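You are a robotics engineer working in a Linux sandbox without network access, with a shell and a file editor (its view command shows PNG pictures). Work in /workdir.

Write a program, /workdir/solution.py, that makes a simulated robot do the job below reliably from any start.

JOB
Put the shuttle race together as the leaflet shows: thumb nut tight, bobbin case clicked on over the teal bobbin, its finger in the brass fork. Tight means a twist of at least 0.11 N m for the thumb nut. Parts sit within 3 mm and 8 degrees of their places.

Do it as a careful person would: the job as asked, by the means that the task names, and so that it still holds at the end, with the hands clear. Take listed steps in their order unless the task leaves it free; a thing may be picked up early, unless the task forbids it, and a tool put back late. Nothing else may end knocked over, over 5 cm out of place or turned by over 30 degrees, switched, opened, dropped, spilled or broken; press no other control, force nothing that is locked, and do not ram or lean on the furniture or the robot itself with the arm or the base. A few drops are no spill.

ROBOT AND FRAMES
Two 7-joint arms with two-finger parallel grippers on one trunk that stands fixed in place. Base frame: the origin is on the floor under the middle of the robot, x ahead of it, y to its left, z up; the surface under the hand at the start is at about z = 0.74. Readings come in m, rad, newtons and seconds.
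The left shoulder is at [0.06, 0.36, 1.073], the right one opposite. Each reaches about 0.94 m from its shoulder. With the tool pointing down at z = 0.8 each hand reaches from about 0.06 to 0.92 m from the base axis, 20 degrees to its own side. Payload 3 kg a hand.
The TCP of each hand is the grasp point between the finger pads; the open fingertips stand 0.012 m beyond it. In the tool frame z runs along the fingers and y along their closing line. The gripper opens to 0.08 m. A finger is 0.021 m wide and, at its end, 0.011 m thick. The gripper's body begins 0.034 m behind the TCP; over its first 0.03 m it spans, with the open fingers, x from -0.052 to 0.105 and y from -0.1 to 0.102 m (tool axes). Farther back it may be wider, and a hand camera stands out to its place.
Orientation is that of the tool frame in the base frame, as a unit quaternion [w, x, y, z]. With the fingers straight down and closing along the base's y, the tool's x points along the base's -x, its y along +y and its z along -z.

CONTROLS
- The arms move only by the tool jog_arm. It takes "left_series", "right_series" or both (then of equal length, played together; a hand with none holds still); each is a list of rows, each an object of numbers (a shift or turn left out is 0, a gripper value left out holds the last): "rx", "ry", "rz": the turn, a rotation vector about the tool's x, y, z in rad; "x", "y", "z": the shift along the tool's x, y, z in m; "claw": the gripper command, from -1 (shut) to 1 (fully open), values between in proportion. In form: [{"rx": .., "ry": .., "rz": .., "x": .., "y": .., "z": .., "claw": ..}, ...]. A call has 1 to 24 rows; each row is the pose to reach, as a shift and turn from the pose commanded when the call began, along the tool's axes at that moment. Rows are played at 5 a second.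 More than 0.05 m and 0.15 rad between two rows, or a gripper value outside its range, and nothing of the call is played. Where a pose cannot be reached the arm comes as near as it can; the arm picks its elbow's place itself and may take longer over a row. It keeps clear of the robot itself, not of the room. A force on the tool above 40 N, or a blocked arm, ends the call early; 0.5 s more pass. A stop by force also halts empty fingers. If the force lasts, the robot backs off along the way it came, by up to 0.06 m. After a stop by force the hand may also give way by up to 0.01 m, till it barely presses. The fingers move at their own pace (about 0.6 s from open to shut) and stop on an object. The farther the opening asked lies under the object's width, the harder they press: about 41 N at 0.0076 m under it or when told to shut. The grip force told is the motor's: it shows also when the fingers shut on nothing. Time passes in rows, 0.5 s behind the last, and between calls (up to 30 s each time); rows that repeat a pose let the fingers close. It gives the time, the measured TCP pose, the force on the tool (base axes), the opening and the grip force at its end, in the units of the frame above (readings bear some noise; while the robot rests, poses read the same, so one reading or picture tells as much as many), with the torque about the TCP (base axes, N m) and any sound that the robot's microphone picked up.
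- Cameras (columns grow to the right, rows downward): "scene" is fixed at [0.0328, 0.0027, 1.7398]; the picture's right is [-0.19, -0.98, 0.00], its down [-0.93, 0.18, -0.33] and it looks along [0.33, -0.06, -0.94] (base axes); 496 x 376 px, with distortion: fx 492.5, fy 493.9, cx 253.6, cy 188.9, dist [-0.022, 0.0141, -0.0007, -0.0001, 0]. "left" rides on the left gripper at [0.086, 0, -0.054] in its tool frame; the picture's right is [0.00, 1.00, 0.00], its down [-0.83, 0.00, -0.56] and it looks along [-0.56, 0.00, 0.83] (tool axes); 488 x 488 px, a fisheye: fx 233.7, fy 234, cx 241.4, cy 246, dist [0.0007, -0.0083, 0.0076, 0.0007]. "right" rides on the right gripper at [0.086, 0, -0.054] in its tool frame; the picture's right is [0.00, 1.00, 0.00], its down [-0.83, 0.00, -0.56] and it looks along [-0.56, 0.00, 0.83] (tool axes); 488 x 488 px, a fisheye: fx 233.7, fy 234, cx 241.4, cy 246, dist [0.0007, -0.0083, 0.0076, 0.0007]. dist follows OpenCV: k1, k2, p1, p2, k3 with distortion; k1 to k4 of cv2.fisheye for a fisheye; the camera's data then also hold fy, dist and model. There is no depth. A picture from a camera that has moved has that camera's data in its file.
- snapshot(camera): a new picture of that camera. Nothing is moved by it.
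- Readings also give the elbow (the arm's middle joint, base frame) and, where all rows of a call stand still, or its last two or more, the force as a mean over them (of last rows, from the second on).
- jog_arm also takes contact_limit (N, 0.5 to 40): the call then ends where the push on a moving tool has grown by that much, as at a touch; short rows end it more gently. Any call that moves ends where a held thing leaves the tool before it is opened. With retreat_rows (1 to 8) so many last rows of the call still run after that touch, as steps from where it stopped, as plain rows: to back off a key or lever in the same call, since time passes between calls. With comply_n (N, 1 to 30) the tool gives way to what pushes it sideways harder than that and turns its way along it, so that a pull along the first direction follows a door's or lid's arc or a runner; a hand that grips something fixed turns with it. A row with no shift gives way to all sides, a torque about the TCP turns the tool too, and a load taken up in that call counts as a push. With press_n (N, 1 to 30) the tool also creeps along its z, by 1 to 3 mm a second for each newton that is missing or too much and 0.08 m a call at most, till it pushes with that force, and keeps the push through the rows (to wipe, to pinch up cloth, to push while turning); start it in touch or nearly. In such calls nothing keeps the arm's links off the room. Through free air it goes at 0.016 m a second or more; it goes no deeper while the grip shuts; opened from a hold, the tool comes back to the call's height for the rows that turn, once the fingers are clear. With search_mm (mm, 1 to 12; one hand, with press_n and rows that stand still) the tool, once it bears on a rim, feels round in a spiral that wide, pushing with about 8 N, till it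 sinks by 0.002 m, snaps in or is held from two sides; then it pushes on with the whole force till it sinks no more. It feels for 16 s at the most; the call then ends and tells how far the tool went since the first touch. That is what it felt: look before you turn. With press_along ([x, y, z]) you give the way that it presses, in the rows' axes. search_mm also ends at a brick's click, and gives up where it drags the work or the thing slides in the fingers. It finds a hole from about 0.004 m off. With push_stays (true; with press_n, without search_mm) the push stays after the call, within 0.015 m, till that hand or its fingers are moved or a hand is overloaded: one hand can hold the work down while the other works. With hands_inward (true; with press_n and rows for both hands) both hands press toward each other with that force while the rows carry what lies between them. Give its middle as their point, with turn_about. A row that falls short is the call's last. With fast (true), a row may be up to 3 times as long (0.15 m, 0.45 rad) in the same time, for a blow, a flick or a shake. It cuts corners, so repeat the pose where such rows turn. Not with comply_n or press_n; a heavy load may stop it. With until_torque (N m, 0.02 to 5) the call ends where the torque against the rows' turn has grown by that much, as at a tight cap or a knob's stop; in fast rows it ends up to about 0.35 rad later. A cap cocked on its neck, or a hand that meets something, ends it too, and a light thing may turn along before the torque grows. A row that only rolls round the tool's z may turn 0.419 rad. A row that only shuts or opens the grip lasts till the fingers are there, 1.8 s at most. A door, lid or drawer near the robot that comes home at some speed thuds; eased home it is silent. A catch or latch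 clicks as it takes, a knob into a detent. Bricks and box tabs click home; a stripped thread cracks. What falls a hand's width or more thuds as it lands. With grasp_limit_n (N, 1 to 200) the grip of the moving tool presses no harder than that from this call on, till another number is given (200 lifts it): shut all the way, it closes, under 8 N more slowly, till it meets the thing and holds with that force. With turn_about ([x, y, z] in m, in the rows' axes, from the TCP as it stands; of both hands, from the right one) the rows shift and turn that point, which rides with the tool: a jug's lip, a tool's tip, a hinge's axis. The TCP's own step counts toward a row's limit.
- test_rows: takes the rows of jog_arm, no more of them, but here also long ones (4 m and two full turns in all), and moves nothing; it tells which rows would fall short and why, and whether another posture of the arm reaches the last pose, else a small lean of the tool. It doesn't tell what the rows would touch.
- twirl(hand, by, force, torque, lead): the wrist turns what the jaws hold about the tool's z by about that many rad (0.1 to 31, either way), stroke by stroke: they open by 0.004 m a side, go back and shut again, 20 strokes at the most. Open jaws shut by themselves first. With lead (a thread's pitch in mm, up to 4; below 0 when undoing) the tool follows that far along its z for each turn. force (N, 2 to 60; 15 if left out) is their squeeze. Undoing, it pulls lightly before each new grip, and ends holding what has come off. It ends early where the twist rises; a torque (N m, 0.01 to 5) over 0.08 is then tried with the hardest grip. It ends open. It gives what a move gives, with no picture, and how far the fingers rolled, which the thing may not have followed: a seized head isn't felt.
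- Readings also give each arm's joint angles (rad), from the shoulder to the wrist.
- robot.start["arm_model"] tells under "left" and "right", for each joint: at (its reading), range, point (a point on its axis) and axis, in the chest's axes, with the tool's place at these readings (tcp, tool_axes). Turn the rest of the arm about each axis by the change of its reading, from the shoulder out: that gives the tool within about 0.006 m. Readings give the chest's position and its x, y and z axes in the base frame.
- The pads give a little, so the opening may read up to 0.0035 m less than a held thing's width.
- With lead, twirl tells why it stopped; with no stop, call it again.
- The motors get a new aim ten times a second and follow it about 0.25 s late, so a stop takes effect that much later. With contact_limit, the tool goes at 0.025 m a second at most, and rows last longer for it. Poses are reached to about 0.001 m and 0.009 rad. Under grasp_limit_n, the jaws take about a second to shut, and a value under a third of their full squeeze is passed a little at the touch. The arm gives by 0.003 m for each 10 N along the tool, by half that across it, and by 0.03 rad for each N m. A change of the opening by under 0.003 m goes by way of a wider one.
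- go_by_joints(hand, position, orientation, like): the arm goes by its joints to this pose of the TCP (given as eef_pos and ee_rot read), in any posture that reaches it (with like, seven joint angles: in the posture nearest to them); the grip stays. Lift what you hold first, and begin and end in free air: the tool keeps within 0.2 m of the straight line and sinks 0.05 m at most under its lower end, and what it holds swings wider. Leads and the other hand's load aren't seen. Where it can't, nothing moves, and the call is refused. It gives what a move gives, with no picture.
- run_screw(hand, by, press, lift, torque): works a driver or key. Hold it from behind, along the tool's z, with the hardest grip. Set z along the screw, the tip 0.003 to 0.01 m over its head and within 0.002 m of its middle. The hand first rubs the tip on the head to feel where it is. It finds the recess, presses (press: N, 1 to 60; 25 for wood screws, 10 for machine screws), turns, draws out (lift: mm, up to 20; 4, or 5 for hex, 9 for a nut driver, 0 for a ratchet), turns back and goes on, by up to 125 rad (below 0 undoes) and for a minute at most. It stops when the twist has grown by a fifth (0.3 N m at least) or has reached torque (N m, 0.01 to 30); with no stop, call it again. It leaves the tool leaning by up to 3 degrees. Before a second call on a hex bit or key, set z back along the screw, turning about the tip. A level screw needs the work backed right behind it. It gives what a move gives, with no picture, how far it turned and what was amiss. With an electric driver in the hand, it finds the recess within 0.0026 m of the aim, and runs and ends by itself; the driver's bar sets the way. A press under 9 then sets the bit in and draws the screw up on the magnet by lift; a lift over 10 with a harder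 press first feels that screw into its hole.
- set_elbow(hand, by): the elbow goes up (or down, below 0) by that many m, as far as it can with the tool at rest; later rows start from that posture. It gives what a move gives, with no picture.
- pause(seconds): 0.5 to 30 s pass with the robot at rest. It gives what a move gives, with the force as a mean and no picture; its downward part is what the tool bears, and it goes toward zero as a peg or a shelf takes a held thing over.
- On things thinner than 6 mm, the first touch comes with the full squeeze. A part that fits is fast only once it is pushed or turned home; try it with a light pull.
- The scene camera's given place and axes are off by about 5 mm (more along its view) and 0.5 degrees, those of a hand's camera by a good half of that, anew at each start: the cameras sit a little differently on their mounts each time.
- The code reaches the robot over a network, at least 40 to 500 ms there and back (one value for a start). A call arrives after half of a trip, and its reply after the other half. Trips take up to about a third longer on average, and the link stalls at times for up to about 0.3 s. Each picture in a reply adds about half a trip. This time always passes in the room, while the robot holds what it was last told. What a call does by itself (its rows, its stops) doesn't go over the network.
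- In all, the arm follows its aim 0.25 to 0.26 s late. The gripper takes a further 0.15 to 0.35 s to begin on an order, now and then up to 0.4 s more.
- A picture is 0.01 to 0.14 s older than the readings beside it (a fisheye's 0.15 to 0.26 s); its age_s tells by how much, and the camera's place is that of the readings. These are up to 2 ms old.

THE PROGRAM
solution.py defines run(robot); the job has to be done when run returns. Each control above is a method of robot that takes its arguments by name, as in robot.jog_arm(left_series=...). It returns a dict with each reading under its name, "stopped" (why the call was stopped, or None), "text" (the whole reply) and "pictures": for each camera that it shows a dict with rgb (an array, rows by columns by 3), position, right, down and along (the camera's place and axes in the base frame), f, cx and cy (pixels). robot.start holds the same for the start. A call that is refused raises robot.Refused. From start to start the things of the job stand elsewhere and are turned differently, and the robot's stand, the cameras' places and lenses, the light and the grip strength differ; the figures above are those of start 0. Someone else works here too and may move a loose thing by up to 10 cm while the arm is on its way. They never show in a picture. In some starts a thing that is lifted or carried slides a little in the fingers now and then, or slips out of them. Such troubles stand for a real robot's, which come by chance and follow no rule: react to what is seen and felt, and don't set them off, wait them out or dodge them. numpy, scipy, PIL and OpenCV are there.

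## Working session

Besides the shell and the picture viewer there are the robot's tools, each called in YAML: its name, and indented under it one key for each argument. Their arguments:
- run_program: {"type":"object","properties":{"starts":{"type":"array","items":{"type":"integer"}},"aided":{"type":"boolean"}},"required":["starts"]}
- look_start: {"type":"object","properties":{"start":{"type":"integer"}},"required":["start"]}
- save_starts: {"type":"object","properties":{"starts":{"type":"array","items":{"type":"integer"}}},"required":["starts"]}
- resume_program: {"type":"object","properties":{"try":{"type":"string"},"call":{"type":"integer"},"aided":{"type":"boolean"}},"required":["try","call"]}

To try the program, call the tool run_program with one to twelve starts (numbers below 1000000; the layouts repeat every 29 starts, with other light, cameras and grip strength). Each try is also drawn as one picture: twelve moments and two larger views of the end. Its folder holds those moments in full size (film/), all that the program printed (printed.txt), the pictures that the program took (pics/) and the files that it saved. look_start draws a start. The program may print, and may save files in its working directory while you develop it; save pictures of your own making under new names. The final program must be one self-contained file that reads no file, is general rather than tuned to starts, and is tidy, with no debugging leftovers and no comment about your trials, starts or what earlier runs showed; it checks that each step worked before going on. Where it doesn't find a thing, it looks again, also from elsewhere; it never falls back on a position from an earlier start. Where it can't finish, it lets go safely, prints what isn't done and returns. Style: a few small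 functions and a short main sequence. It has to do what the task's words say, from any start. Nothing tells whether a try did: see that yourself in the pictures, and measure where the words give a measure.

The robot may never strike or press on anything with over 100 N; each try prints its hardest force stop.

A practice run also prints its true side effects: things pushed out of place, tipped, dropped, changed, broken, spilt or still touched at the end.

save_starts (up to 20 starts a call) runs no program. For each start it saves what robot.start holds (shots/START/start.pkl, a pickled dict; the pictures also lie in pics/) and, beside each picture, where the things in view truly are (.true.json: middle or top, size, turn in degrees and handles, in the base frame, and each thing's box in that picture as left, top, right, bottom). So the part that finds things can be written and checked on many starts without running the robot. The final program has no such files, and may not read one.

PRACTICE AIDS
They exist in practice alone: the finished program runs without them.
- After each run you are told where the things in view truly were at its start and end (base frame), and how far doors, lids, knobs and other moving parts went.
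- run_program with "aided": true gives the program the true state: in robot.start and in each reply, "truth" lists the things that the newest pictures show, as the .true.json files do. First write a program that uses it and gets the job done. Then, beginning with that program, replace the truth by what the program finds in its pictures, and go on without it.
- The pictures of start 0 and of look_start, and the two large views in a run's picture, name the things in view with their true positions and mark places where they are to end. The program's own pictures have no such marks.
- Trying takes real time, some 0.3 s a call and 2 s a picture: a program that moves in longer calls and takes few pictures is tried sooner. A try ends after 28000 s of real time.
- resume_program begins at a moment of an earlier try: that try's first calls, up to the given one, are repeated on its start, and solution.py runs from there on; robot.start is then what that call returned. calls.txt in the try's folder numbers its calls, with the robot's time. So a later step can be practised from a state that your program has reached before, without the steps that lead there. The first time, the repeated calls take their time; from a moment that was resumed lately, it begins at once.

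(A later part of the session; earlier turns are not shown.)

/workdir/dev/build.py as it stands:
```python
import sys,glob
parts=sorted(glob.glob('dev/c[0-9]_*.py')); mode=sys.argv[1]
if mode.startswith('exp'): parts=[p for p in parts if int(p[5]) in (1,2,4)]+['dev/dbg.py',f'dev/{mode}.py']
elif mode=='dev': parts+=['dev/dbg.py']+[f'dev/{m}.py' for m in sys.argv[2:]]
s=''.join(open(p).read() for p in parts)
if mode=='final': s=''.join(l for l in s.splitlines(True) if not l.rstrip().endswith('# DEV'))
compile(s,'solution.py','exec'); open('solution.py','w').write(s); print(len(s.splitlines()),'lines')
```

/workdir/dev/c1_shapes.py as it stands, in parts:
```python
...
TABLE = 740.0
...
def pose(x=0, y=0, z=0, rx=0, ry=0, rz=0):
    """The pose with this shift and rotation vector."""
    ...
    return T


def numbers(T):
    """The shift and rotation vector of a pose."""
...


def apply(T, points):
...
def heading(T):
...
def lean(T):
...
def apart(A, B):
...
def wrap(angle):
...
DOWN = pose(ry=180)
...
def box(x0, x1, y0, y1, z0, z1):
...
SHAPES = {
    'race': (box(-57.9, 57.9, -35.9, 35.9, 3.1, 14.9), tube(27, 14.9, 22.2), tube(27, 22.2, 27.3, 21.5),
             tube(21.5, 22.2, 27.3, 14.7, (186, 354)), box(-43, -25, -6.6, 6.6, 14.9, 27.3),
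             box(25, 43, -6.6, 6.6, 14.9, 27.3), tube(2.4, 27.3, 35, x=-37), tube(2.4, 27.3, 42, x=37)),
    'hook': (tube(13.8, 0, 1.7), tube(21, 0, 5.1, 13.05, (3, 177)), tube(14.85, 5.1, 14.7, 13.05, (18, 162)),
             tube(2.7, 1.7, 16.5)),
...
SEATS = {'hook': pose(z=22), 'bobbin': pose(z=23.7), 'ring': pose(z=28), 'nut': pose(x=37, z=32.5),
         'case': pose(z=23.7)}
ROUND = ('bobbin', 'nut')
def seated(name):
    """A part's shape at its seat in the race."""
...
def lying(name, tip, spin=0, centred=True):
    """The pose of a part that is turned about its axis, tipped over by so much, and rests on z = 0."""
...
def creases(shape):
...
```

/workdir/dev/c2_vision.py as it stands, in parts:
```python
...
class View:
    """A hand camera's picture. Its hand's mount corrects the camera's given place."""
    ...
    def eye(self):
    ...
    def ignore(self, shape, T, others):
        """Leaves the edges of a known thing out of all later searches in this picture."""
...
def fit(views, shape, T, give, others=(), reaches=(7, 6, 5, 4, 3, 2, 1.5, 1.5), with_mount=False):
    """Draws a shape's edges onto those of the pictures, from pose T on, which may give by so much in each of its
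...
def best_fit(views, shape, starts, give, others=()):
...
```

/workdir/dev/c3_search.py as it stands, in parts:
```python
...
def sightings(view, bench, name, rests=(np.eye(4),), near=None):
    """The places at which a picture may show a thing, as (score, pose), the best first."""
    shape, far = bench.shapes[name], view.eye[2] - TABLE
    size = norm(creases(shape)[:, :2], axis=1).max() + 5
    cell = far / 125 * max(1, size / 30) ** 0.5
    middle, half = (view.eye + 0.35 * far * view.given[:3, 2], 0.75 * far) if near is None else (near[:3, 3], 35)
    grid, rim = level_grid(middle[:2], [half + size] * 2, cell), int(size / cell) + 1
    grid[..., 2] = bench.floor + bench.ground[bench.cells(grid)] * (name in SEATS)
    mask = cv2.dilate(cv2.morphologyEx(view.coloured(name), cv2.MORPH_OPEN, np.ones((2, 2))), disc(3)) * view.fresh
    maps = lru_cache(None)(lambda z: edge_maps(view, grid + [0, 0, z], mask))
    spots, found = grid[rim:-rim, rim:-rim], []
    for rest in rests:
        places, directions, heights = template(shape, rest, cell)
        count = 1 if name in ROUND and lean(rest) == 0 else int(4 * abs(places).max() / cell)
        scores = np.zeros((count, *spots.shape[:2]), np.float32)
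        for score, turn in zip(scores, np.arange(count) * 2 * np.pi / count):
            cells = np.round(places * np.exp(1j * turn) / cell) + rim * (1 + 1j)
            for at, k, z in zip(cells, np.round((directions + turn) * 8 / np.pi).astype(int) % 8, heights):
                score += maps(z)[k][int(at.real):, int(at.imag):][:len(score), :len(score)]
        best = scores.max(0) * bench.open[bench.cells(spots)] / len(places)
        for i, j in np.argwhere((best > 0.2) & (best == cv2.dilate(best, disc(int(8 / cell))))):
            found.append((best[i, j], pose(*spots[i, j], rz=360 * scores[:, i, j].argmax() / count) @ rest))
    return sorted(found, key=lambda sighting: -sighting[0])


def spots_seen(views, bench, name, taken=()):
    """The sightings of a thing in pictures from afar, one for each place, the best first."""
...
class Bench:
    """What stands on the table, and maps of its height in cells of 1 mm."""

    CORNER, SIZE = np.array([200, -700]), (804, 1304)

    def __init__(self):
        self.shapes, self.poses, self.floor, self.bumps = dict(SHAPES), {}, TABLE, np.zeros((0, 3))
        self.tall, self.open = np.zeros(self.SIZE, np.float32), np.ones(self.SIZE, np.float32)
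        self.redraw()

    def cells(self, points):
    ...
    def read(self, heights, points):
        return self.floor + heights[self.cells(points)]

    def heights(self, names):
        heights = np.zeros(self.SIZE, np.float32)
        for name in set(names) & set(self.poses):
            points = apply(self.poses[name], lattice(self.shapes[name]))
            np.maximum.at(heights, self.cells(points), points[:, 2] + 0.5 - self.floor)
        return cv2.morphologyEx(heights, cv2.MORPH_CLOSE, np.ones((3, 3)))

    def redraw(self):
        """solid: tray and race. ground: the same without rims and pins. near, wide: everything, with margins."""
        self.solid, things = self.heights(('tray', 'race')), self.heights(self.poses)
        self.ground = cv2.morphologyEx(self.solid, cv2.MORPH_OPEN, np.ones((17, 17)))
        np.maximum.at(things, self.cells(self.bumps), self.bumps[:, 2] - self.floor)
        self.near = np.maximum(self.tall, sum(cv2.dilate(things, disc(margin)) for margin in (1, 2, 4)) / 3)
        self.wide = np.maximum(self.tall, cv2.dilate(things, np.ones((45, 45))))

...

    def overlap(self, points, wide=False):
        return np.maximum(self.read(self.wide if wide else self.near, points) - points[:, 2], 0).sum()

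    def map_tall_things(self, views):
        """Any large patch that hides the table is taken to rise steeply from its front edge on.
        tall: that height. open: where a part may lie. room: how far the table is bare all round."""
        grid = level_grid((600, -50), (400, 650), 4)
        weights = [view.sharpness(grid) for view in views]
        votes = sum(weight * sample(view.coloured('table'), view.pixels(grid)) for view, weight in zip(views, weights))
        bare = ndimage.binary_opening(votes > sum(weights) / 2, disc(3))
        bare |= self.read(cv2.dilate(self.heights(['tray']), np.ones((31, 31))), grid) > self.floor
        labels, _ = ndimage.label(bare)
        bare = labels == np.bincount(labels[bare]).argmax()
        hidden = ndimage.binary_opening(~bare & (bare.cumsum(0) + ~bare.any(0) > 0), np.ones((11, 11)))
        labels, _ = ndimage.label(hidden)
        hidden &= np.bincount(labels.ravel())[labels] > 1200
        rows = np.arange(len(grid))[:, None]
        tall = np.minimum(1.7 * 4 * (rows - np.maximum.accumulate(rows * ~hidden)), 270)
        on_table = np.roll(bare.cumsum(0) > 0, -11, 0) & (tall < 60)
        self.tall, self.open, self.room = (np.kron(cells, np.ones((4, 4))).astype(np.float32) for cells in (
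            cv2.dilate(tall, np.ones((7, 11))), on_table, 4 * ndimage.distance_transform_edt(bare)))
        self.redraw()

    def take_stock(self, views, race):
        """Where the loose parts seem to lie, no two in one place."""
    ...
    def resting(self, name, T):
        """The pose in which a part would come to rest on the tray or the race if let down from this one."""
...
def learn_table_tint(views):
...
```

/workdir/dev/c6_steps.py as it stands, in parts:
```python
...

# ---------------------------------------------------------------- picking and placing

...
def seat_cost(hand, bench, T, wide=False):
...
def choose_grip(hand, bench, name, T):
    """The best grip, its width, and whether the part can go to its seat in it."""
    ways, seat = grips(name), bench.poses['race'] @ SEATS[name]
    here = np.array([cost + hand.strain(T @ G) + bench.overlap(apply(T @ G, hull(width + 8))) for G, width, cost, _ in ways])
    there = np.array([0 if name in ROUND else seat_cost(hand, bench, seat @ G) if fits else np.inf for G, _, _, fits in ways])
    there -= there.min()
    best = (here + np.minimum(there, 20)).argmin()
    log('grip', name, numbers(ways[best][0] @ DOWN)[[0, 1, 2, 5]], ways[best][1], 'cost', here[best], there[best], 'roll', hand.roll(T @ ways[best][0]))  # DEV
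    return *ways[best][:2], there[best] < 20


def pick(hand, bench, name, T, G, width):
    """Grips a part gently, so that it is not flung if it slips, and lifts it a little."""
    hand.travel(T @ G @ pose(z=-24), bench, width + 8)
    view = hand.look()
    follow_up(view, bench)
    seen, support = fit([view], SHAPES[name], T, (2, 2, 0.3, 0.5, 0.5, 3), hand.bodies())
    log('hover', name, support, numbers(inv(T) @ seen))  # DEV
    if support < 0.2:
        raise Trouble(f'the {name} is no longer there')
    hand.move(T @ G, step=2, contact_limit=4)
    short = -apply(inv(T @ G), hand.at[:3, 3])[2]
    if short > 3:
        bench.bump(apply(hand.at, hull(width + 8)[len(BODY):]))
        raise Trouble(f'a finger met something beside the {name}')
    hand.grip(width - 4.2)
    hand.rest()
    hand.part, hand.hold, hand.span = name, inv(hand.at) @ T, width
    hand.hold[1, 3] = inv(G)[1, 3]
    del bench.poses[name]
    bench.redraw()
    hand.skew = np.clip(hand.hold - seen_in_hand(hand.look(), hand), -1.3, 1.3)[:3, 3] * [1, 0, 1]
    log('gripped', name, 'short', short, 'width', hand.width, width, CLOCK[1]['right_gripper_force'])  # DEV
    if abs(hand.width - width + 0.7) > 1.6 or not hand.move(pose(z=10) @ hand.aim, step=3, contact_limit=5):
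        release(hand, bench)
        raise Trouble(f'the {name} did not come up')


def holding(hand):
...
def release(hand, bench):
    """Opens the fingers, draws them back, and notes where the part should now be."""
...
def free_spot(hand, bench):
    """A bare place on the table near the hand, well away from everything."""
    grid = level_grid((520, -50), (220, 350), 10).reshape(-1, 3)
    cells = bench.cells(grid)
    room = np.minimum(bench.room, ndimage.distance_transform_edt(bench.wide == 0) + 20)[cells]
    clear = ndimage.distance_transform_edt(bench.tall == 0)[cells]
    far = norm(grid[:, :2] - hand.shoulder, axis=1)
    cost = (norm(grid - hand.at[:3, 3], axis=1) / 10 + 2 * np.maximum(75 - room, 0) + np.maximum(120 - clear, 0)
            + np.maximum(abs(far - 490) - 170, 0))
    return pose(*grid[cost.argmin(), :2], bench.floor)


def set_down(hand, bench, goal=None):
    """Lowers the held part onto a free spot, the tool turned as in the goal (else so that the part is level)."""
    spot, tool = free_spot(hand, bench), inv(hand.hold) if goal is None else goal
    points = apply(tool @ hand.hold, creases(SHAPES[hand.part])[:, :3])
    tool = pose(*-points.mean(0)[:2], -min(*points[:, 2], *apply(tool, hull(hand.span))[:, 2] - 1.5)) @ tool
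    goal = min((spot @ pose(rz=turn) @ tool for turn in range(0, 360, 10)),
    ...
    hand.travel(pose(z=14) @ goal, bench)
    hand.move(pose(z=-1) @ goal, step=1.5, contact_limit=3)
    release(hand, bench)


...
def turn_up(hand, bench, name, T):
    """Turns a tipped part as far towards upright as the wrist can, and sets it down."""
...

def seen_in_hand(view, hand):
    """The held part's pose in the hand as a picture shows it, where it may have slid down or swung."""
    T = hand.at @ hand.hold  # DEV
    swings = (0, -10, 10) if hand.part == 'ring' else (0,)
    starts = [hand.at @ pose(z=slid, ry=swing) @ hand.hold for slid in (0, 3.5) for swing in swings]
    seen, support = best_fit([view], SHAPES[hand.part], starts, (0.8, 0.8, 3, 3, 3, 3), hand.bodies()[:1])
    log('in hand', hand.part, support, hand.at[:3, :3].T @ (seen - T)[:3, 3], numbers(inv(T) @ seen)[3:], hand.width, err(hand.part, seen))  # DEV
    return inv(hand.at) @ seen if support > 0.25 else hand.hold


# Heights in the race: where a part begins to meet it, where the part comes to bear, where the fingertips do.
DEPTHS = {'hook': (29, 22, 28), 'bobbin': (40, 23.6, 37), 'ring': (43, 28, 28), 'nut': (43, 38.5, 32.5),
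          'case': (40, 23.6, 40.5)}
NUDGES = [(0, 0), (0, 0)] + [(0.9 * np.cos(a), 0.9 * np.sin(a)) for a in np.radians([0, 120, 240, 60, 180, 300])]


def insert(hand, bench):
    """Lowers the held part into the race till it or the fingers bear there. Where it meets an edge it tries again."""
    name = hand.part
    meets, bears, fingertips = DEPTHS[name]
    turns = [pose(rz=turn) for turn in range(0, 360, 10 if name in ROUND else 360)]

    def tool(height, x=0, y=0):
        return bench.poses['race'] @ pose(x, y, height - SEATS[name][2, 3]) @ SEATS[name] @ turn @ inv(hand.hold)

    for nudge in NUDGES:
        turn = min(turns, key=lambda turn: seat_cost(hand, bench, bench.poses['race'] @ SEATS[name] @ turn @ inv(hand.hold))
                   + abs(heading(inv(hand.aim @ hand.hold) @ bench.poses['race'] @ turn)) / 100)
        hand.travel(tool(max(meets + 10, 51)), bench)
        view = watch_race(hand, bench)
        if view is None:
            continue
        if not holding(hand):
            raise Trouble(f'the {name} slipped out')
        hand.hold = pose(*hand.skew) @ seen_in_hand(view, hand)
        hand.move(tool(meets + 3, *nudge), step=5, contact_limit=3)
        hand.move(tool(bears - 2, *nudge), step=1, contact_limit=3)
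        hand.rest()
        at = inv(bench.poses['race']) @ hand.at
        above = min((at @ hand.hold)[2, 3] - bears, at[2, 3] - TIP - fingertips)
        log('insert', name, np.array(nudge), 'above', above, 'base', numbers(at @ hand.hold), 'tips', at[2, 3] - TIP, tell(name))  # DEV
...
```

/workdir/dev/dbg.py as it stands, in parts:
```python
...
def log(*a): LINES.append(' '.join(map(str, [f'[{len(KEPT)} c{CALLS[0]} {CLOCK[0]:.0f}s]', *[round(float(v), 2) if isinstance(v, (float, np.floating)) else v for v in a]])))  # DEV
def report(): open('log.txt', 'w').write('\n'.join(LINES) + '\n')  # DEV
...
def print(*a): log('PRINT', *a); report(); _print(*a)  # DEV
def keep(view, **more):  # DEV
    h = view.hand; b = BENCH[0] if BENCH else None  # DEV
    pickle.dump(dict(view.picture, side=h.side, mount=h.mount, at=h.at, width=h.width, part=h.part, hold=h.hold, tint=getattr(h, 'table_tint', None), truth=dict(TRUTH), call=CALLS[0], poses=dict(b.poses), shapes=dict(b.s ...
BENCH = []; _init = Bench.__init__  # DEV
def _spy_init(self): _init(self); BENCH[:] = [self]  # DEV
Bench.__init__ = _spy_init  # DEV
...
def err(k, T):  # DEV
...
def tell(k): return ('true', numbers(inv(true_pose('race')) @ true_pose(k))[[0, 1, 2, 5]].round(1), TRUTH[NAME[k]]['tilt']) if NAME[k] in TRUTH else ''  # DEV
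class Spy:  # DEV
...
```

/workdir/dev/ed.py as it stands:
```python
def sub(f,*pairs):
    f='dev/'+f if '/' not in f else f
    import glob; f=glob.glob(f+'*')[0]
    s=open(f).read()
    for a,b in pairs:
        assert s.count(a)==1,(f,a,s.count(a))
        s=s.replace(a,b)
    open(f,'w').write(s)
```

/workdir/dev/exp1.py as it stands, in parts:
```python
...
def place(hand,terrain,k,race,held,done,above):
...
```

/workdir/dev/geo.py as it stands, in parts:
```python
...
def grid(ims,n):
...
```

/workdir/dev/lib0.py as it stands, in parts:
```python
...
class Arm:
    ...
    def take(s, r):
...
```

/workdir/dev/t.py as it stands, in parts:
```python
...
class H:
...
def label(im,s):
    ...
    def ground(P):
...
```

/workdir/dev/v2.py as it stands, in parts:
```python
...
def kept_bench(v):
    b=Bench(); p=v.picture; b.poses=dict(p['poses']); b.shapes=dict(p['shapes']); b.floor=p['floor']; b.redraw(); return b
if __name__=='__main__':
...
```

```bash
cd /workdir && mkdir -p dev/old && cp dev/c?_*.py dev/old/ && cat > dev/c4_hand.py <<'E'


# ---------------------------------------------------------------- hands

class Trouble(Exception):
    """A step did not work."""


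TIP = 12                             # the fingertips stand this far beyond the TCP
CAMERA = np.array([86.0, 0, -54])    # in the tool frame
MIDDLE_ROLL = 45                     # the middle of the wrist's range, from the arm's own direction
BODY = np.array([(x, y, z) for x, z in ((-52, -80), (-52, -44), (-30, -34), (0, -34), (35, -34))
                 for y in np.linspace(-102, 102, 13)]
                + [(x, y, z) for x, z in ((60, -34), (85, -44), (106, -56)) for y in (-25, 0, 25)])


def hull(opening):
    """Points on the underside of the hand, in the tool frame."""
    tips = [(x, side * (opening / 2 + y), z) for x in (-10, -5, 0, 5, 10) for side in (-1, 1)
            for y, z in ((0, TIP), (4, TIP), (8, TIP), (12, TIP), (18, -6))]
    return np.vstack([BODY, tips])


def fingers(opening):
    return tuple(box(-9, 9, y, y + 14.5, -34, TIP) for y in (opening / 2, -opening / 2 - 14.5))


class Hand:
    """An arm, the pose it was last told (aim), the pose it has (at), and the part it holds at pose hold."""

    def __init__(self, robot, side):
        self.robot, self.side, self.sign = robot, side, 1 if side == 'left' else -1
        self.shoulder, self.home = np.array([60, 360 * self.sign]), pose(370, 540 * self.sign, 1100) @ DOWN
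        self.mount, self.part, self.hold, self.heard = np.eye(4), None, None, ''
        self.read(robot.start)
        self.aim = self.at

    def read(self, reply):
        w, x, y, z = reply[self.side + '_ee_rot']
        self.at = pose(*1000 * np.array(reply[self.side + '_eef_pos']),
                       *Rotation.from_quat([x, y, z, w]).as_rotvec(degrees=True))
        self.width = 1000 * reply[self.side + '_gripper_width']
        self.stopped = reply.get('stopped') or ''
        self.heard += str(reply.get('heard', ''))
        CLOCK[:] = reply.get('time_s', 0), reply  # DEV
        if reply.get('heard'): log('  heard', reply['heard'])  # DEV
        if 'out of reach' in reply['text']: log('  SHORT', self.side, self.at[:3, 3], self.roll(self.at), reply['text'].split('as the arm can')[1][:120].split('\n')[0])  # DEV

    @property
    def parked(self):
        return apart(self.aim, self.home) < 20

    def rest(self):
        """Waits till the arm stands still."""
        for _ in range(5):
            before = self.at
            self.read(self.robot.pause(seconds=0.5))
            if norm((self.at - before)[:3, 3]) < 0.3:
                break

    def look(self):
        """A picture at rest. The aim is drawn towards the measured pose, so that the two do not drift apart."""
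        self.rest()
        drift = numbers(inv(self.aim) @ self.at)
        self.aim = self.aim @ pose(*drift * np.where(abs(drift) > 2, 0.8, 0.35))
        view = View(self.robot.snapshot(camera=self.side)['pictures'][self.side], self)
        keep(view, aim=self.aim)  # DEV
        return view

    def bodies(self):
        """What the hand itself hides from its camera."""
        return [(fingers(self.width), self.at)] + ([(SHAPES[self.part], self.at @ self.hold)] if self.part else [])

    def jog(self, goals, opening=None, **options):
        """One call through these poses. Tells whether it got to the last."""
        rows = []
        for goal in goals:
            step = numbers(inv(self.aim) @ goal)
            rows.append(dict(zip(('x', 'y', 'z', 'rx', 'ry', 'rz'), [*step[:3] / 1000, *np.radians(step[3:])])))
            if opening is not None:
                rows[-1]['claw'] = min(opening, 80) / 40 - 1
        try:
            self.read(self.robot.jog_arm(**{self.side + '_series': rows}, **options))
        except self.robot.Refused as refusal:
            raise Trouble(refusal)
        if not self.stopped and norm(numbers(inv(goals[-1]) @ self.at)) > 10:
            self.rest()
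        arrived = not self.stopped and norm(numbers(inv(goals[-1]) @ self.at)) < 10
        if 'on the row' in self.stopped:
            way = (goals[-1] - self.aim)[:3, 3]
            self.aim = pose(*way * (way @ (self.at - goals[-1])[:3, 3]) / max(way @ way, 1e-6)) @ goals[-1]
        else:
            self.aim = goals[-1] if arrived else self.at
        if not arrived and 'on the row' not in self.stopped and 'torque grew' not in self.stopped: log('  jog', self.stopped[:110], numbers(inv(goals[-1]) @ self.at), options)  # DEV
        return arrived

    def follow(self, path, opening=None, **options):
        return all(self.jog(path[first:first + 24], opening, **options) for first in range(0, len(path), 24))

    def move(self, goal, opening=None, step=30, **options):
        """Straight to a pose nearby."""
        change = numbers(inv(self.aim) @ goal)
        count = int(max(norm(change[:3]) / step, norm(change[3:]) / 7)) + 1
        return self.follow([self.aim @ pose(*change * (i + 1) / count) for i in range(count)], opening, **options)

    def grip(self, opening, **options):
        self.jog([self.aim] * 3, opening, **options)

    def bearing(self, T):
        return np.degrees(np.arctan2(*(T[:2, 3] - self.shoulder)[::-1]))

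    def roll(self, T):
        """How far the wrist is turned at this pose from the middle of its range."""
        return wrap(np.degrees(np.arctan2(-T[0, 1], T[1, 1])) - self.bearing(T) - MIDDLE_ROLL)

    def above(self, spot, height, roll):
        """The pose with the fingers straight down at this height over the table, and the wrist at this roll."""
        return pose(*spot[:2, 3], TABLE + height, rz=self.bearing(spot) + MIDDLE_ROLL + roll) @ DOWN

    def stretch(self, points):
        """By how much these points are too near, too far, or too far on the other hand's side for easy work."""
        far = norm(points[..., :2] - self.shoulder, axis=-1)
        return np.maximum(abs(far - 500) - 220, 0) + np.maximum(-self.sign * points[..., 1] - 240, 0)

    def strain(self, T):
        """The cost of a pose near the ends of the arm's reach or of the wrist's range."""
        stretch, roll = self.stretch(apply(T, np.array([0, 0, -250]))), abs(self.roll(T))
        return max(stretch - 15, 0) ** 2 / 120 + max(roll - 130, 0) ** 2 / 10 + roll / 200

    def in_reach(self, T):
        out = T[:2, 3] - self.shoulder
        return pose(*out * (np.clip(norm(out), 275, 770) / norm(out) - 1)) @ T

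    def travel(self, goal, bench, opening=None):
        """Parks the other hand. Then up, across above everything on the way, and down."""
        for other in bench.hands:
            if other is not self and not other.parked and goal is not self.home:
                other.travel(other.home, bench)
        start, shift, path = self.aim, (goal - self.aim)[:3, 3], []
        turn = self.roll(goal) + self.bearing(goal) - self.roll(start) - self.bearing(start)
        tilt = numbers(inv(pose(rz=turn) @ start) @ goal)[3:]
        for part in np.linspace(0, 1, int(max(norm(shift) / 36, (abs(turn) + norm(tilt)) / 8)) + 2):
            T = pose(rz=turn * part) @ start @ pose(0, 0, 0, *tilt * part)
            T[:3, 3] = start[:3, 3] + shift * part
            path.append(self.in_reach(T))
        body = np.vstack([hull(self.width), hull(opening or self.width)]
                         + ([apply(self.hold, creases(SHAPES[self.part])[::8, :3])] if self.part else []))
        level = max(min(max(start[2, 3], goal[2, 3]), TABLE + 120),
                    *(T[2, 3] + bench.depth(apply(T, body), wide=True).max() + 10 for T in path))
        path = [pose(z=max(level - T[2, 3], 0)) @ T for T in path]
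        up, down = ([T + (near - T) * part for part in np.linspace(0, 1, int(norm((near - T)[:3, 3]) / 35) + 2)[:-1]]
                    for T, near in ((start, path[0]), (goal, path[-1])))
        if not self.follow(up[1:] + path + down[::-1], opening):
            raise Trouble(self.stopped or 'the hand did not get where it was sent')


def hand_for(bench, spot):
    """The hand that reaches this spot, if possible the race as well, and is at work already."""
    return min(bench.hands, key=lambda hand: 3 * hand.stretch(spot[:3, 3]) + hand.stretch(bench.poses['race'][:3, 3])
               + 5 * hand.parked)
E
cat > dev/c5_look.py <<'E'


# ---------------------------------------------------------------- looking

FLAT = (4, 4, 0.005, 0.005, 0.005, 9)  # how far a thing that stands on level ground may be from where it seems to be
ASKEW = (4, 4, 5, 8, 8, 9)
SURVEY = [(520, 340, 1080, 0), (520, 110, 1080, 0), (320, 110, 970, 10), (320, 340, 970, 10)]


def survey(bench):
    """Eight pictures of the whole table."""
    views = []
    for hand in bench.hands:
        for x, y, z, tilt in SURVEY:
            hand.travel(pose(x, y * hand.sign, z, ry=tilt) @ DOWN @ pose(*-CAMERA), bench, 80)
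            views.append(hand.look())
        learn_table_tint(views[-4:])
    map_table(views, bench)
    return views


def map_table(views, bench):
    """Finds the tray and the tall things."""
    starts = [T @ pose(rz=turn) for _, T in spots_seen(views, bench, 'tray')[:4] for turn in (0, 180)]
    starts += [bench.poses['tray']] if 'tray' in bench.poses else []
    if starts:
        bench.poses['tray'], support = best_fit(views, SHAPES['tray'], starts, (9, 9, *FLAT[2:]))
        log('tray', support, err('tray', bench.poses['tray']))  # DEV
    bench.map_tall_things(views)


def look_at(hand, bench, spot, ahead=65, height=125, rolls=range(-130, 131, 10)):
    """A picture with the spot at this x of the tool and so far under the camera, or as near to that as there is room."""
    def cost(T):
        overlap = bench.overlap(apply(pose(z=-10) @ hand.in_reach(T), hull(80)))
        return hand.strain(T) + overlap + abs(hand.roll(T) - hand.roll(hand.aim)) / 100 + T[2, 3] / 10

    goal = min((hand.above(spot, height + higher, roll) @ pose(-ahead, 0, -CAMERA[2])
                for roll in rolls for higher in (0, 25, 50, 90)), key=cost)
    hand.travel(hand.in_reach(goal), bench, None if hand.part else 80)
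    return hand.look()


def follow_up(view, bench):
    """Corrects the poses of tray and race from a close picture. Tells whether the race was seen at its place."""
    seen = set()
    for name, reach in ('tray', 190), ('race', 130):
        if name in bench.poses and norm(bench.poses[name][:2, 3] - view.eye[:2]) < reach:
            T, support = fit([view], bench.shapes[name], bench.poses[name], FLAT, view.hand.bodies())
            log('   follow', name, support, numbers(inv(bench.poses[name]) @ T)[[0, 1, 5]], err(name, T))  # DEV
            if support > 0.25:
                bench.poses[name] = T
                seen.add(name)
    if 'race' in seen:
        view.ignore(bench.shapes['race'], bench.poses['race'], view.hand.bodies())
    bench.redraw()
    return 'race' in seen


def race_in(view, bench):
    """The race as a picture from above shows it, at whatever height it seems to be."""
    found = sightings(view, bench, 'race')
    if not found:
        return None, 0
    starts = [found[0][1] @ pose(z=z, rz=turn) for z in (-6, 0, 6) for turn in (0, 180)]
    return best_fit([view], bench.shapes['race'], starts, (4, 4, 4, 0.5, 0.5, 9))


def calibrate(hand, bench, spot):
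    """Finds the race, and how the camera sits on the hand, from pictures on three sides. Tells whether they agree."""
    hand.mount, views, seen = np.eye(4), [], []
    for roll in -110, 0, 110:
        views.append(look_at(hand, bench, spot, 75, 135, range(roll - 30, roll + 31, 10)))
        spot, support = race_in(views[-1], bench)
        log('race', hand.side, support, err('race', spot))  # DEV
        if support < 0.3:
            return False
        seen.append(spot[:3, 3] - [0, 0, TABLE])
        bench.poses['race'] = spot
        bench.redraw()
    x, y, *shift = np.linalg.lstsq(np.vstack([np.c_[np.eye(3, 2), -view.given[:3, :3]] for view in views]),
                                   np.concatenate(seen), rcond=None)[0]
    hand.mount = pose(*shift)
    views.append(look_at(hand, bench, spot, 0, 135))
    race, _ = best_fit(views, SHAPES['race'], [pose(x, y, TABLE, rz=heading(spot) + turn) for turn in (0, 180)], FLAT)
    for _ in range(2):
        race, support = fit(views, SHAPES['race'], race, FLAT, reaches=(4, 3, 3, 2, 2, 1.5, 1.5), with_mount=True)
    log('mount', np.array(shift), numbers(hand.mount), support, err('race', race))  # DEV
    bench.poses['race'] = race
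    return support > 0.35 and norm(shift) < 15


def get_bearings(bench):
    """Maps the table, finds the race and the parts, and calibrates the hands' cameras."""
    for _ in range(3):
        with suppress(Trouble):
            views = survey(bench)
            for _, spot in spots_seen(views, bench, 'race')[:1] * 2:
                if all(calibrate(hand, bench, bench.poses.get('race', spot)) for hand in bench.hands[::-1]):
                    map_table(views, bench)
                    return bench.take_stock(views, spot)
        bench.poses.pop('race', None)
    raise Trouble('the race is not to be seen')


def watch_race(hand, bench):
    """A picture from where the hand is, if the race is still under it. Else finds the race again and gives None."""
    view = hand.look()
    if follow_up(view, bench):
        return view
    for height in 220, 320:
        race, support = race_in(look_at(hand, bench, bench.poses['race'], 30, height), bench)
        if support > 0.2:
            race, support = race_in(look_at(hand, bench, race, 75, 140), bench)
            log('race anew', support, err('race', race))  # DEV
            if support > 0.3:
                bench.poses['race'] = pose(*race[:2, 3], TABLE, rz=heading(race))
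                bench.redraw()
                return None
    raise Trouble('the race is not to be seen')


# The ways in which a part can lie other than upright: how far it is tipped, and how it is turned about its axis.
TIPPED = {'bobbin': [(90, 0)], 'nut': [(93, 0), (180, 0)], 'ring': [], 'hook': [(187, 0), (110, 180)],
          'case': [(90, 0), (90, 115), (90, -115), (180, 0)]}


def poses_near(views, bench, name, T):
    """Fits a part to the pictures as sighted and upside down: standing level, resting on something, or higher up."""
    shape, others = SHAPES[name], [(bench.shapes['race'], bench.poses['race'])]
    starts = [T] + [T @ pose(rz=180)] * (name == 'ring')
    if lean(T) < 30:
        yield from (fit(views, shape, start, FLAT, others) for start in starts)
        starts += [start @ lying(name, 180, 180, centred=False) for start in starts if name != 'bobbin']
    sight = views[0].eye - T[:3, 3]
    for start in [bench.resting(name, start) for start in starts] + [pose(*7 * sight / sight[2]) @ S for S in starts]:
        found, support = fit(views, shape, start, ASKEW, others)
        points = apply(found, creases(shape)[:, :3])
        sunk = (bench.read(bench.ground, points) - points[:, 2]).max()
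        yield found, support - 0.03 - (lean(found) > 30) * (0.02 + 0.02 * max(sunk - 2, 0))


def inspect(bench, name, spot):
    """The pose of a part near this spot, from a picture from above and one from aside; None if it is not there."""
    hand, views = hand_for(bench, spot), []
    for ahead in 65, 10:
        views.append(look_at(hand, bench, spot, ahead))
        follow_up(views[-1], bench)
    results = list(poses_near(views, bench, name, spot))
    for rests in [np.eye(4)], [lying(name, *way) for way in TIPPED[name]]:
        for _, T in sightings(views[0], bench, name, rests, spot)[:1 + 2 * len(rests)]:
            results += poses_near(views, bench, name, T)
        T, support = max(results, key=lambda result: result[1])
        log('inspect', hand.side, name, [(round(s, 2), round(lean(R))) for R, s in sorted(results, key=lambda r: -r[1])[:5]], err(name, T))  # DEV
        if support > 0.45:
            break
    if support < 0.35:
        return None
    if name in ROUND or lean(T) > 30:
        return T
    return best_fit(views, SHAPES[name], [T @ pose(rz=turn) for turn in (-7, 0, 7)], ASKEW if lean(T) > 0.1 else FLAT,
                    [(bench.shapes['race'], bench.poses['race'])])[0]


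def likely_spots(bench, name, last):
    """Where to look for a part: where it was last seen, round about there, where else it seemed to be, anywhere."""
    tried = []
    if last is not None:
        yield last
        view = look_at(hand_for(bench, last), bench, last, 0, 260)
        follow_up(view, bench)
        tried = [last] + [T for _, T in spots_seen([view], bench, name, [last])[:2]]
        yield from tried[1:]
    yield from (T for _, T in bench.spots[name] if all(apart(T, other) > 18 for other in tried))
    yield from (T for _, T in spots_seen(survey(bench), bench, name)[:5])


def locate(bench, name):
    """Finds a part. Another part that was taken to lie there is now looked for at this one's old place."""
    last = bench.poses.pop(name, None)
    for spot in likely_spots(bench, name, last):
        T = inspect(bench, name, spot)
        if T is not None:
            for mistaken in [other for other in SEATS if other in bench.poses and apart(bench.poses[other], T) < 14]:
                bench.poses[mistaken] = T if last is None else last
            bench.redraw()
            bench.poses[name] = T
            log('located', name, err(name, T))  # DEV
            return T
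    raise Trouble(f'the {name} is not to be seen')
E
python3 - <<'E'
import sys; sys.path.insert(0,'dev')
from ed import sub
import re
s=open('dev/c6_steps.py').read()
s='\n\n'+s[s.index('# ---------------------------------------------------------------- picking and placing'):]
a=s.index('def seen_in_hand'); 
s=s[:a]+'''def seen_in_hand(view, hand):
    """The held part's pose in the hand as a picture shows it, where it may have slid or swung since it was gripped."""
    swings = (0, -10, 10) if hand.part == 'ring' else (0,)
    starts = [hand.at @ pose(z=slid, ry=swing) @ hand.gripped for slid in (0, 3.5) for swing in swings]
    seen, support = best_fit([view], SHAPES[hand.part], starts, (0.8, 0.8, 3, 3, 3, 3), hand.bodies()[:1])
    log('in hand', hand.part, support, numbers(inv(hand.at) @ seen @ inv(hand.gripped)), hand.width, err(hand.part, seen))  # DEV
    return inv(hand.at) @ seen if support > 0.25 else hand.gripped


def check_hold(view, hand):
    """Makes sure that the part is still held, and notes where it is if it has slid or swung."""
    if not holding(hand):
        raise Trouble(f'the {hand.part} slipped out')
    x, _, z, _, swing, _ = numbers(seen_in_hand(view, hand) @ inv(hand.first_seen))
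    hand.hold = pose(x, 0, z, ry=swing) @ hand.gripped if abs(z) > 1.8 or abs(swing) > 3 else hand.gripped


# Heights in the race: where a part begins to meet it, where the part comes to bear, where the fingertips do.
DEPTHS = {'hook': (29, 22, 28), 'bobbin': (40, 23.6, 37), 'ring': (43, 28, 28), 'nut': (43, 38.5, 32.5),
          'case': (40, 23.6, 39.6)}
NUDGES = [(0.5 * k ** 0.5 * np.cos(2.4 * k), 0.5 * k ** 0.5 * np.sin(2.4 * k)) for k in range(12)]


def insert(hand, bench):
    """Lowers the held part into the race till it or the fingers bear there. Where it meets an edge it tries again."""
    name = hand.part
    meets, bears, fingertips = DEPTHS[name]
    turns = [pose(rz=turn) for turn in range(0, 360, 10 if name in ROUND else 360)]

    def tool(turn, height, x=0, y=0):
        return bench.poses['race'] @ pose(x, y, height - SEATS[name][2, 3]) @ SEATS[name] @ turn @ inv(hand.hold)

    for nudge in NUDGES:
        turn = min(turns, key=lambda turn: seat_cost(hand, bench, tool(turn, bears))
                   + abs(hand.roll(tool(turn, bears)) - hand.roll(hand.aim)) / 100)
        hand.travel(tool(turn, max(meets + 10, 51)), bench)
        view = watch_race(hand, bench)
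        if view is None:
            continue
        check_hold(view, hand)
        hand.move(tool(turn, meets + 3, *nudge), step=5, contact_limit=3)
        hand.move(tool(turn, bears - 2, *nudge), step=1, contact_limit=3)
        hand.rest()
        at = inv(bench.poses['race']) @ hand.at
        above = min((at @ hand.hold)[2, 3] - bears, at[2, 3] - TIP - fingertips)
        log('insert', hand.side, name, np.array(nudge), 'above', above, 'base', numbers(at @ hand.hold)[[0, 1, 2, 5]], 'tips', at[2, 3] - TIP, tell(name))  # DEV
        if above < 1.3 and holding(hand):
            release(hand, bench)
            bench.poses[name] = bench.poses['race'] @ SEATS[name]
            return
    raise Trouble(f'the {name} does not go in')


def carry(hand, bench, name, T):
    """Picks a part up and puts it into the race, or else down again where it is easier to take."""
    if lean(T) > 30:
        return turn_up(hand, bench, name, T)
    G, width, fits = choose_grip(hand, bench, name, T)
    pick(hand, bench, name, T, G, width)
    race = bench.poses['race'][:3, 3]
    if fits and hand.stretch(race) < min(other.stretch(race) for other in bench.hands) + 25:
        insert(hand, bench)
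    else:
        set_down(hand, bench)


def sits(bench, name, T, proud):
    """Whether a part at this pose is in its seat, or stands at most so far proud of it."""
    x, y, z, _, _, turn = numbers(inv(bench.poses['race'] @ SEATS[name]) @ T)
    log('sits', name, np.array([x, y, z, turn, lean(T)]), tell(name))  # DEV
    return np.hypot(x, y) < 2.7 and -3 < z < proud and lean(T) < 5 and (name in ROUND or abs(turn) < 6)


# ---------------------------------------------------------------- fastening

def tighten(hand, bench):
    """Turns the nut on in strokes till it stops three strokes in a row with more than the twist asked for."""
    nut = bench.poses['nut']

    def tool(roll, turned):
        return hand.above(bench.poses['race'] @ SEATS['nut'], max(nut[2, 3] - TABLE + 7 - turned / 450, 39.5) + TIP, roll)

    rolls = np.arange(130, -131, -10)
    costs = np.array([bench.overlap(apply(tool(roll, 9000), BODY)) for roll in rolls])
    labels, _ = ndimage.label(costs <= np.sort(costs)[5])
    rolls = rolls[labels == np.bincount(labels[labels > 0]).argmax()][:25]
    hand.travel(pose(z=15) @ tool(rolls[0], 0), bench, 27)
    if not watch_race(hand, bench):
        raise Trouble('the race was moved')
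    turned, stops = 0, 0
    while stops < 3 and turned < 3600:
        hand.follow([pose(rz=turn) @ hand.aim for turn in ()])  # DEV
        hand.follow([hand.aim @ pose(rz=-turn) for turn in np.arange(20, rolls[0] - hand.roll(hand.aim) + 1, 20)])
        hand.move(tool(rolls[0], turned), step=5, contact_limit=8)
        hand.grip(0, grasp_limit_n=23)
        hand.jog([hand.aim @ pose(z=turn / 450, rz=turn) for turn in rolls[0] - rolls[2::2]], until_torque=0.125)
        turned, stops = turned + max(rolls[0] - hand.roll(hand.at), 20), (stops + 1) * ('torque' in hand.stopped)
        log('stroke', turned, stops, hand.width, CLOCK[1][hand.side + '_gripper_force'], CLOCK[1][hand.side + '_torque'], numbers(inv(bench.poses['race'] @ SEATS['nut']) @ hand.at)[:3], tell('nut'), err('race', bench.poses['race']))  # DEV
        hand.grip(27, grasp_limit_n=200)
    hand.move(pose(z=26) @ hand.aim)
    bench.poses['nut'] = bench.poses['race'] @ SEATS['nut']
    if stops < 3:
        raise Trouble('the nut does not get tight')


def click_on(hand, bench):
    """Presses the case down with the shut fingers till it snaps on."""
    top = min((hand.above(bench.poses['case'], SEATS['case'][2, 3] + 18 + TIP, roll) for roll in range(-130, 131, 10)),
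              key=lambda T: seat_cost(hand, bench, T) + abs(T[:3, 1] @ bench.poses['race'][:3, 0]))
    hand.travel(pose(z=22) @ top, bench, 0)
    if not watch_race(hand, bench):
        raise Trouble('the race was moved')
    hand.move(pose(z=5) @ top, step=3, contact_limit=4)
    for force in 8, 18:
        hand.move(pose(z=-7) @ top, step=0.7, contact_limit=force)
        log('press', force, hand.at[2, 3] - top[2, 3], hand.heard, tell('case'))  # DEV
        if 'snap' in hand.heard:
            break
    hand.move(pose(z=26) @ top)
    if 'snap' not in hand.heard:
        raise Trouble('the case does not click on')


# How a part is made fast, and how far it may stand proud of its seat before that.
FASTENINGS = {'nut': (tighten, 7.5), 'case': (click_on, 4)}


# ---------------------------------------------------------------- the job

def let_go(bench):
    """Puts down what a hand still holds, and gets the fingers clear."""
    for hand in bench.hands:
        with suppress(Trouble):
            if holding(hand):
                set_down(hand, bench)
        with suppress(Trouble):
            if hand.part:
                release(hand, bench)
            elif hand.at[2, 3] < TABLE + 100:
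                hand.move(hand.aim @ pose(z=-30))


def fit_part(bench, name):
    """Looks where a part is and takes the next step with it, until it is seen to be fast in its seat."""
    fasten, proud = FASTENINGS.get(name, (None, 2.3))
    fast = fasten is None
    for _ in range(20):
        try:
            T = locate(bench, name)
            if not sits(bench, name, T, proud):
                fast = fasten is None
                carry(hand_for(bench, T), bench, name, T)
            elif fast and sits(bench, name, T, 2.5):
                return bench.build_in(name)
            else:
                fasten(hand_for(bench, T), bench)
                fast = True
        except Trouble as trouble:
            print(f'Looking again: {trouble}.')
            let_go(bench)
    raise Trouble(f'the {name} would not go on')


def run(robot):
    robot = Spy(robot)  # DEV
    bench, to_do = Bench([Hand(robot, 'left'), Hand(robot, 'right')]), list(SEATS)
    try:
        get_bearings(bench)
        log('stock', *[(k, err(k, bench.poses[k])[:2]) for k in SEATS if k in bench.poses])  # DEV
        while to_do:
            fit_part(bench, to_do[0])
            to_do.pop(0)
        print('The shuttle race is together.')
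    except Trouble as trouble:
        print(f'Gave up: {trouble}. Not fitted: {", ".join(to_do)}.')
    let_go(bench)
    log('end', *[(k, *tell(k)[1:]) for k in SEATS])  # DEV
    report()  # DEV
'''
s=s.replace("        hand.follow([pose(rz=turn) @ hand.aim for turn in ()])  # DEV\n","")
open('dev/c6_steps.py','w').write(s)
sub('c6',
("""    hand.move(T @ G, step=2, contact_limit=4)
""","""    if hand.move(T @ G @ pose(z=-5), step=2, contact_limit=4):
        hand.move(T @ G, step=0.8, contact_limit=4)
"""),
("""    hand.part, hand.hold, hand.span = name, inv(hand.at) @ T, width
    hand.hold[1, 3] = inv(G)[1, 3]
""","""    hand.part, hand.span, hand.heard = name, width, ''
    hand.hold = hand.gripped = inv(hand.at) @ T
    hand.hold[1, 3] = inv(G)[1, 3]
"""),
("    hand.skew = np.clip(hand.hold - seen_in_hand(hand.look(), hand), -1.3, 1.3)[:3, 3] * [1, 0, 1]\n","    hand.first_seen = seen_in_hand(hand.look(), hand)\n"),
("CLOCK[1]['right_gripper_force'])","CLOCK[1][hand.side + '_gripper_force'])"),
("""    far = norm(grid[:, :2] - hand.shoulder, axis=1)
""",""),
("""            + np.maximum(abs(far - 490) - 170, 0))
    return pose(*grid[cost.argmin(), :2], bench.floor)""","""            + sum(other.stretch(grid + [20, 0, 0]) for other in bench.hands))
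    return pose(*grid[cost.argmin()])"""),
("A bare place on the table near the hand, well away from everything.","A bare place on the table near the hand, well away from everything, that both hands reach."),
("hand.move(pose(z=-1) @ goal, step=1.5, contact_limit=3)","hand.move(pose(z=-1) @ goal, step=0.8, contact_limit=3)"),
("log('grip', name,","log('grip', hand.side, name,"),
)
sub('c3',
("""    def __init__(self):
        self.shapes, self.poses, self.floor, self.bumps = dict(SHAPES), {}, TABLE, np.zeros((0, 3))""","""    def __init__(self, hands):
        self.hands, self.shapes, self.poses, self.bumps = hands, dict(SHAPES), {}, np.zeros((0, 3))"""),
("grid[..., 2] = bench.floor + bench.ground[bench.cells(grid)] * (name in SEATS)","grid[..., 2] += bench.ground[bench.cells(grid)] * (name in SEATS)"),
("return self.floor + heights","return TABLE + heights"),
("0.5 - self.floor","0.5 - TABLE"),("[:, 2] - self.floor","[:, 2] - TABLE"),("grid) > self.floor","grid) > TABLE"),
("""    def overlap(self, points, wide=False):
        return np.maximum(self.read(self.wide if wide else self.near, points) - points[:, 2], 0).sum()
""",'''    def build_in(self, name):
        """From now on the part counts as a piece of the race."""
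        del self.poses[name]
        self.shapes['race'] += seated(name)
        self.redraw()

    def depth(self, points, wide=False):
        """How deep these points would be in something."""
        return self.read(self.wide if wide else self.near, points) - points[:, 2]

    def overlap(self, points, wide=False):
        return np.maximum(self.depth(points, wide), 0).sum()
'''),
("What stands on the table, and maps of its height in cells of 1 mm.","The hands, what stands on the table, and maps of its height in cells of 1 mm."))
sub('dbg',("def _spy_init(self): _init(self);","def _spy_init(self, hands): _init(self, hands);"),("floor=b.floor, ",""))
sub('v2',("b=Bench();","b=Bench([]);"),(" b.floor=p['floor'];",""))
E
grep -n "floor" dev/c?_*.py; python3 dev/build.py dev
```

```text
1159 lines
```

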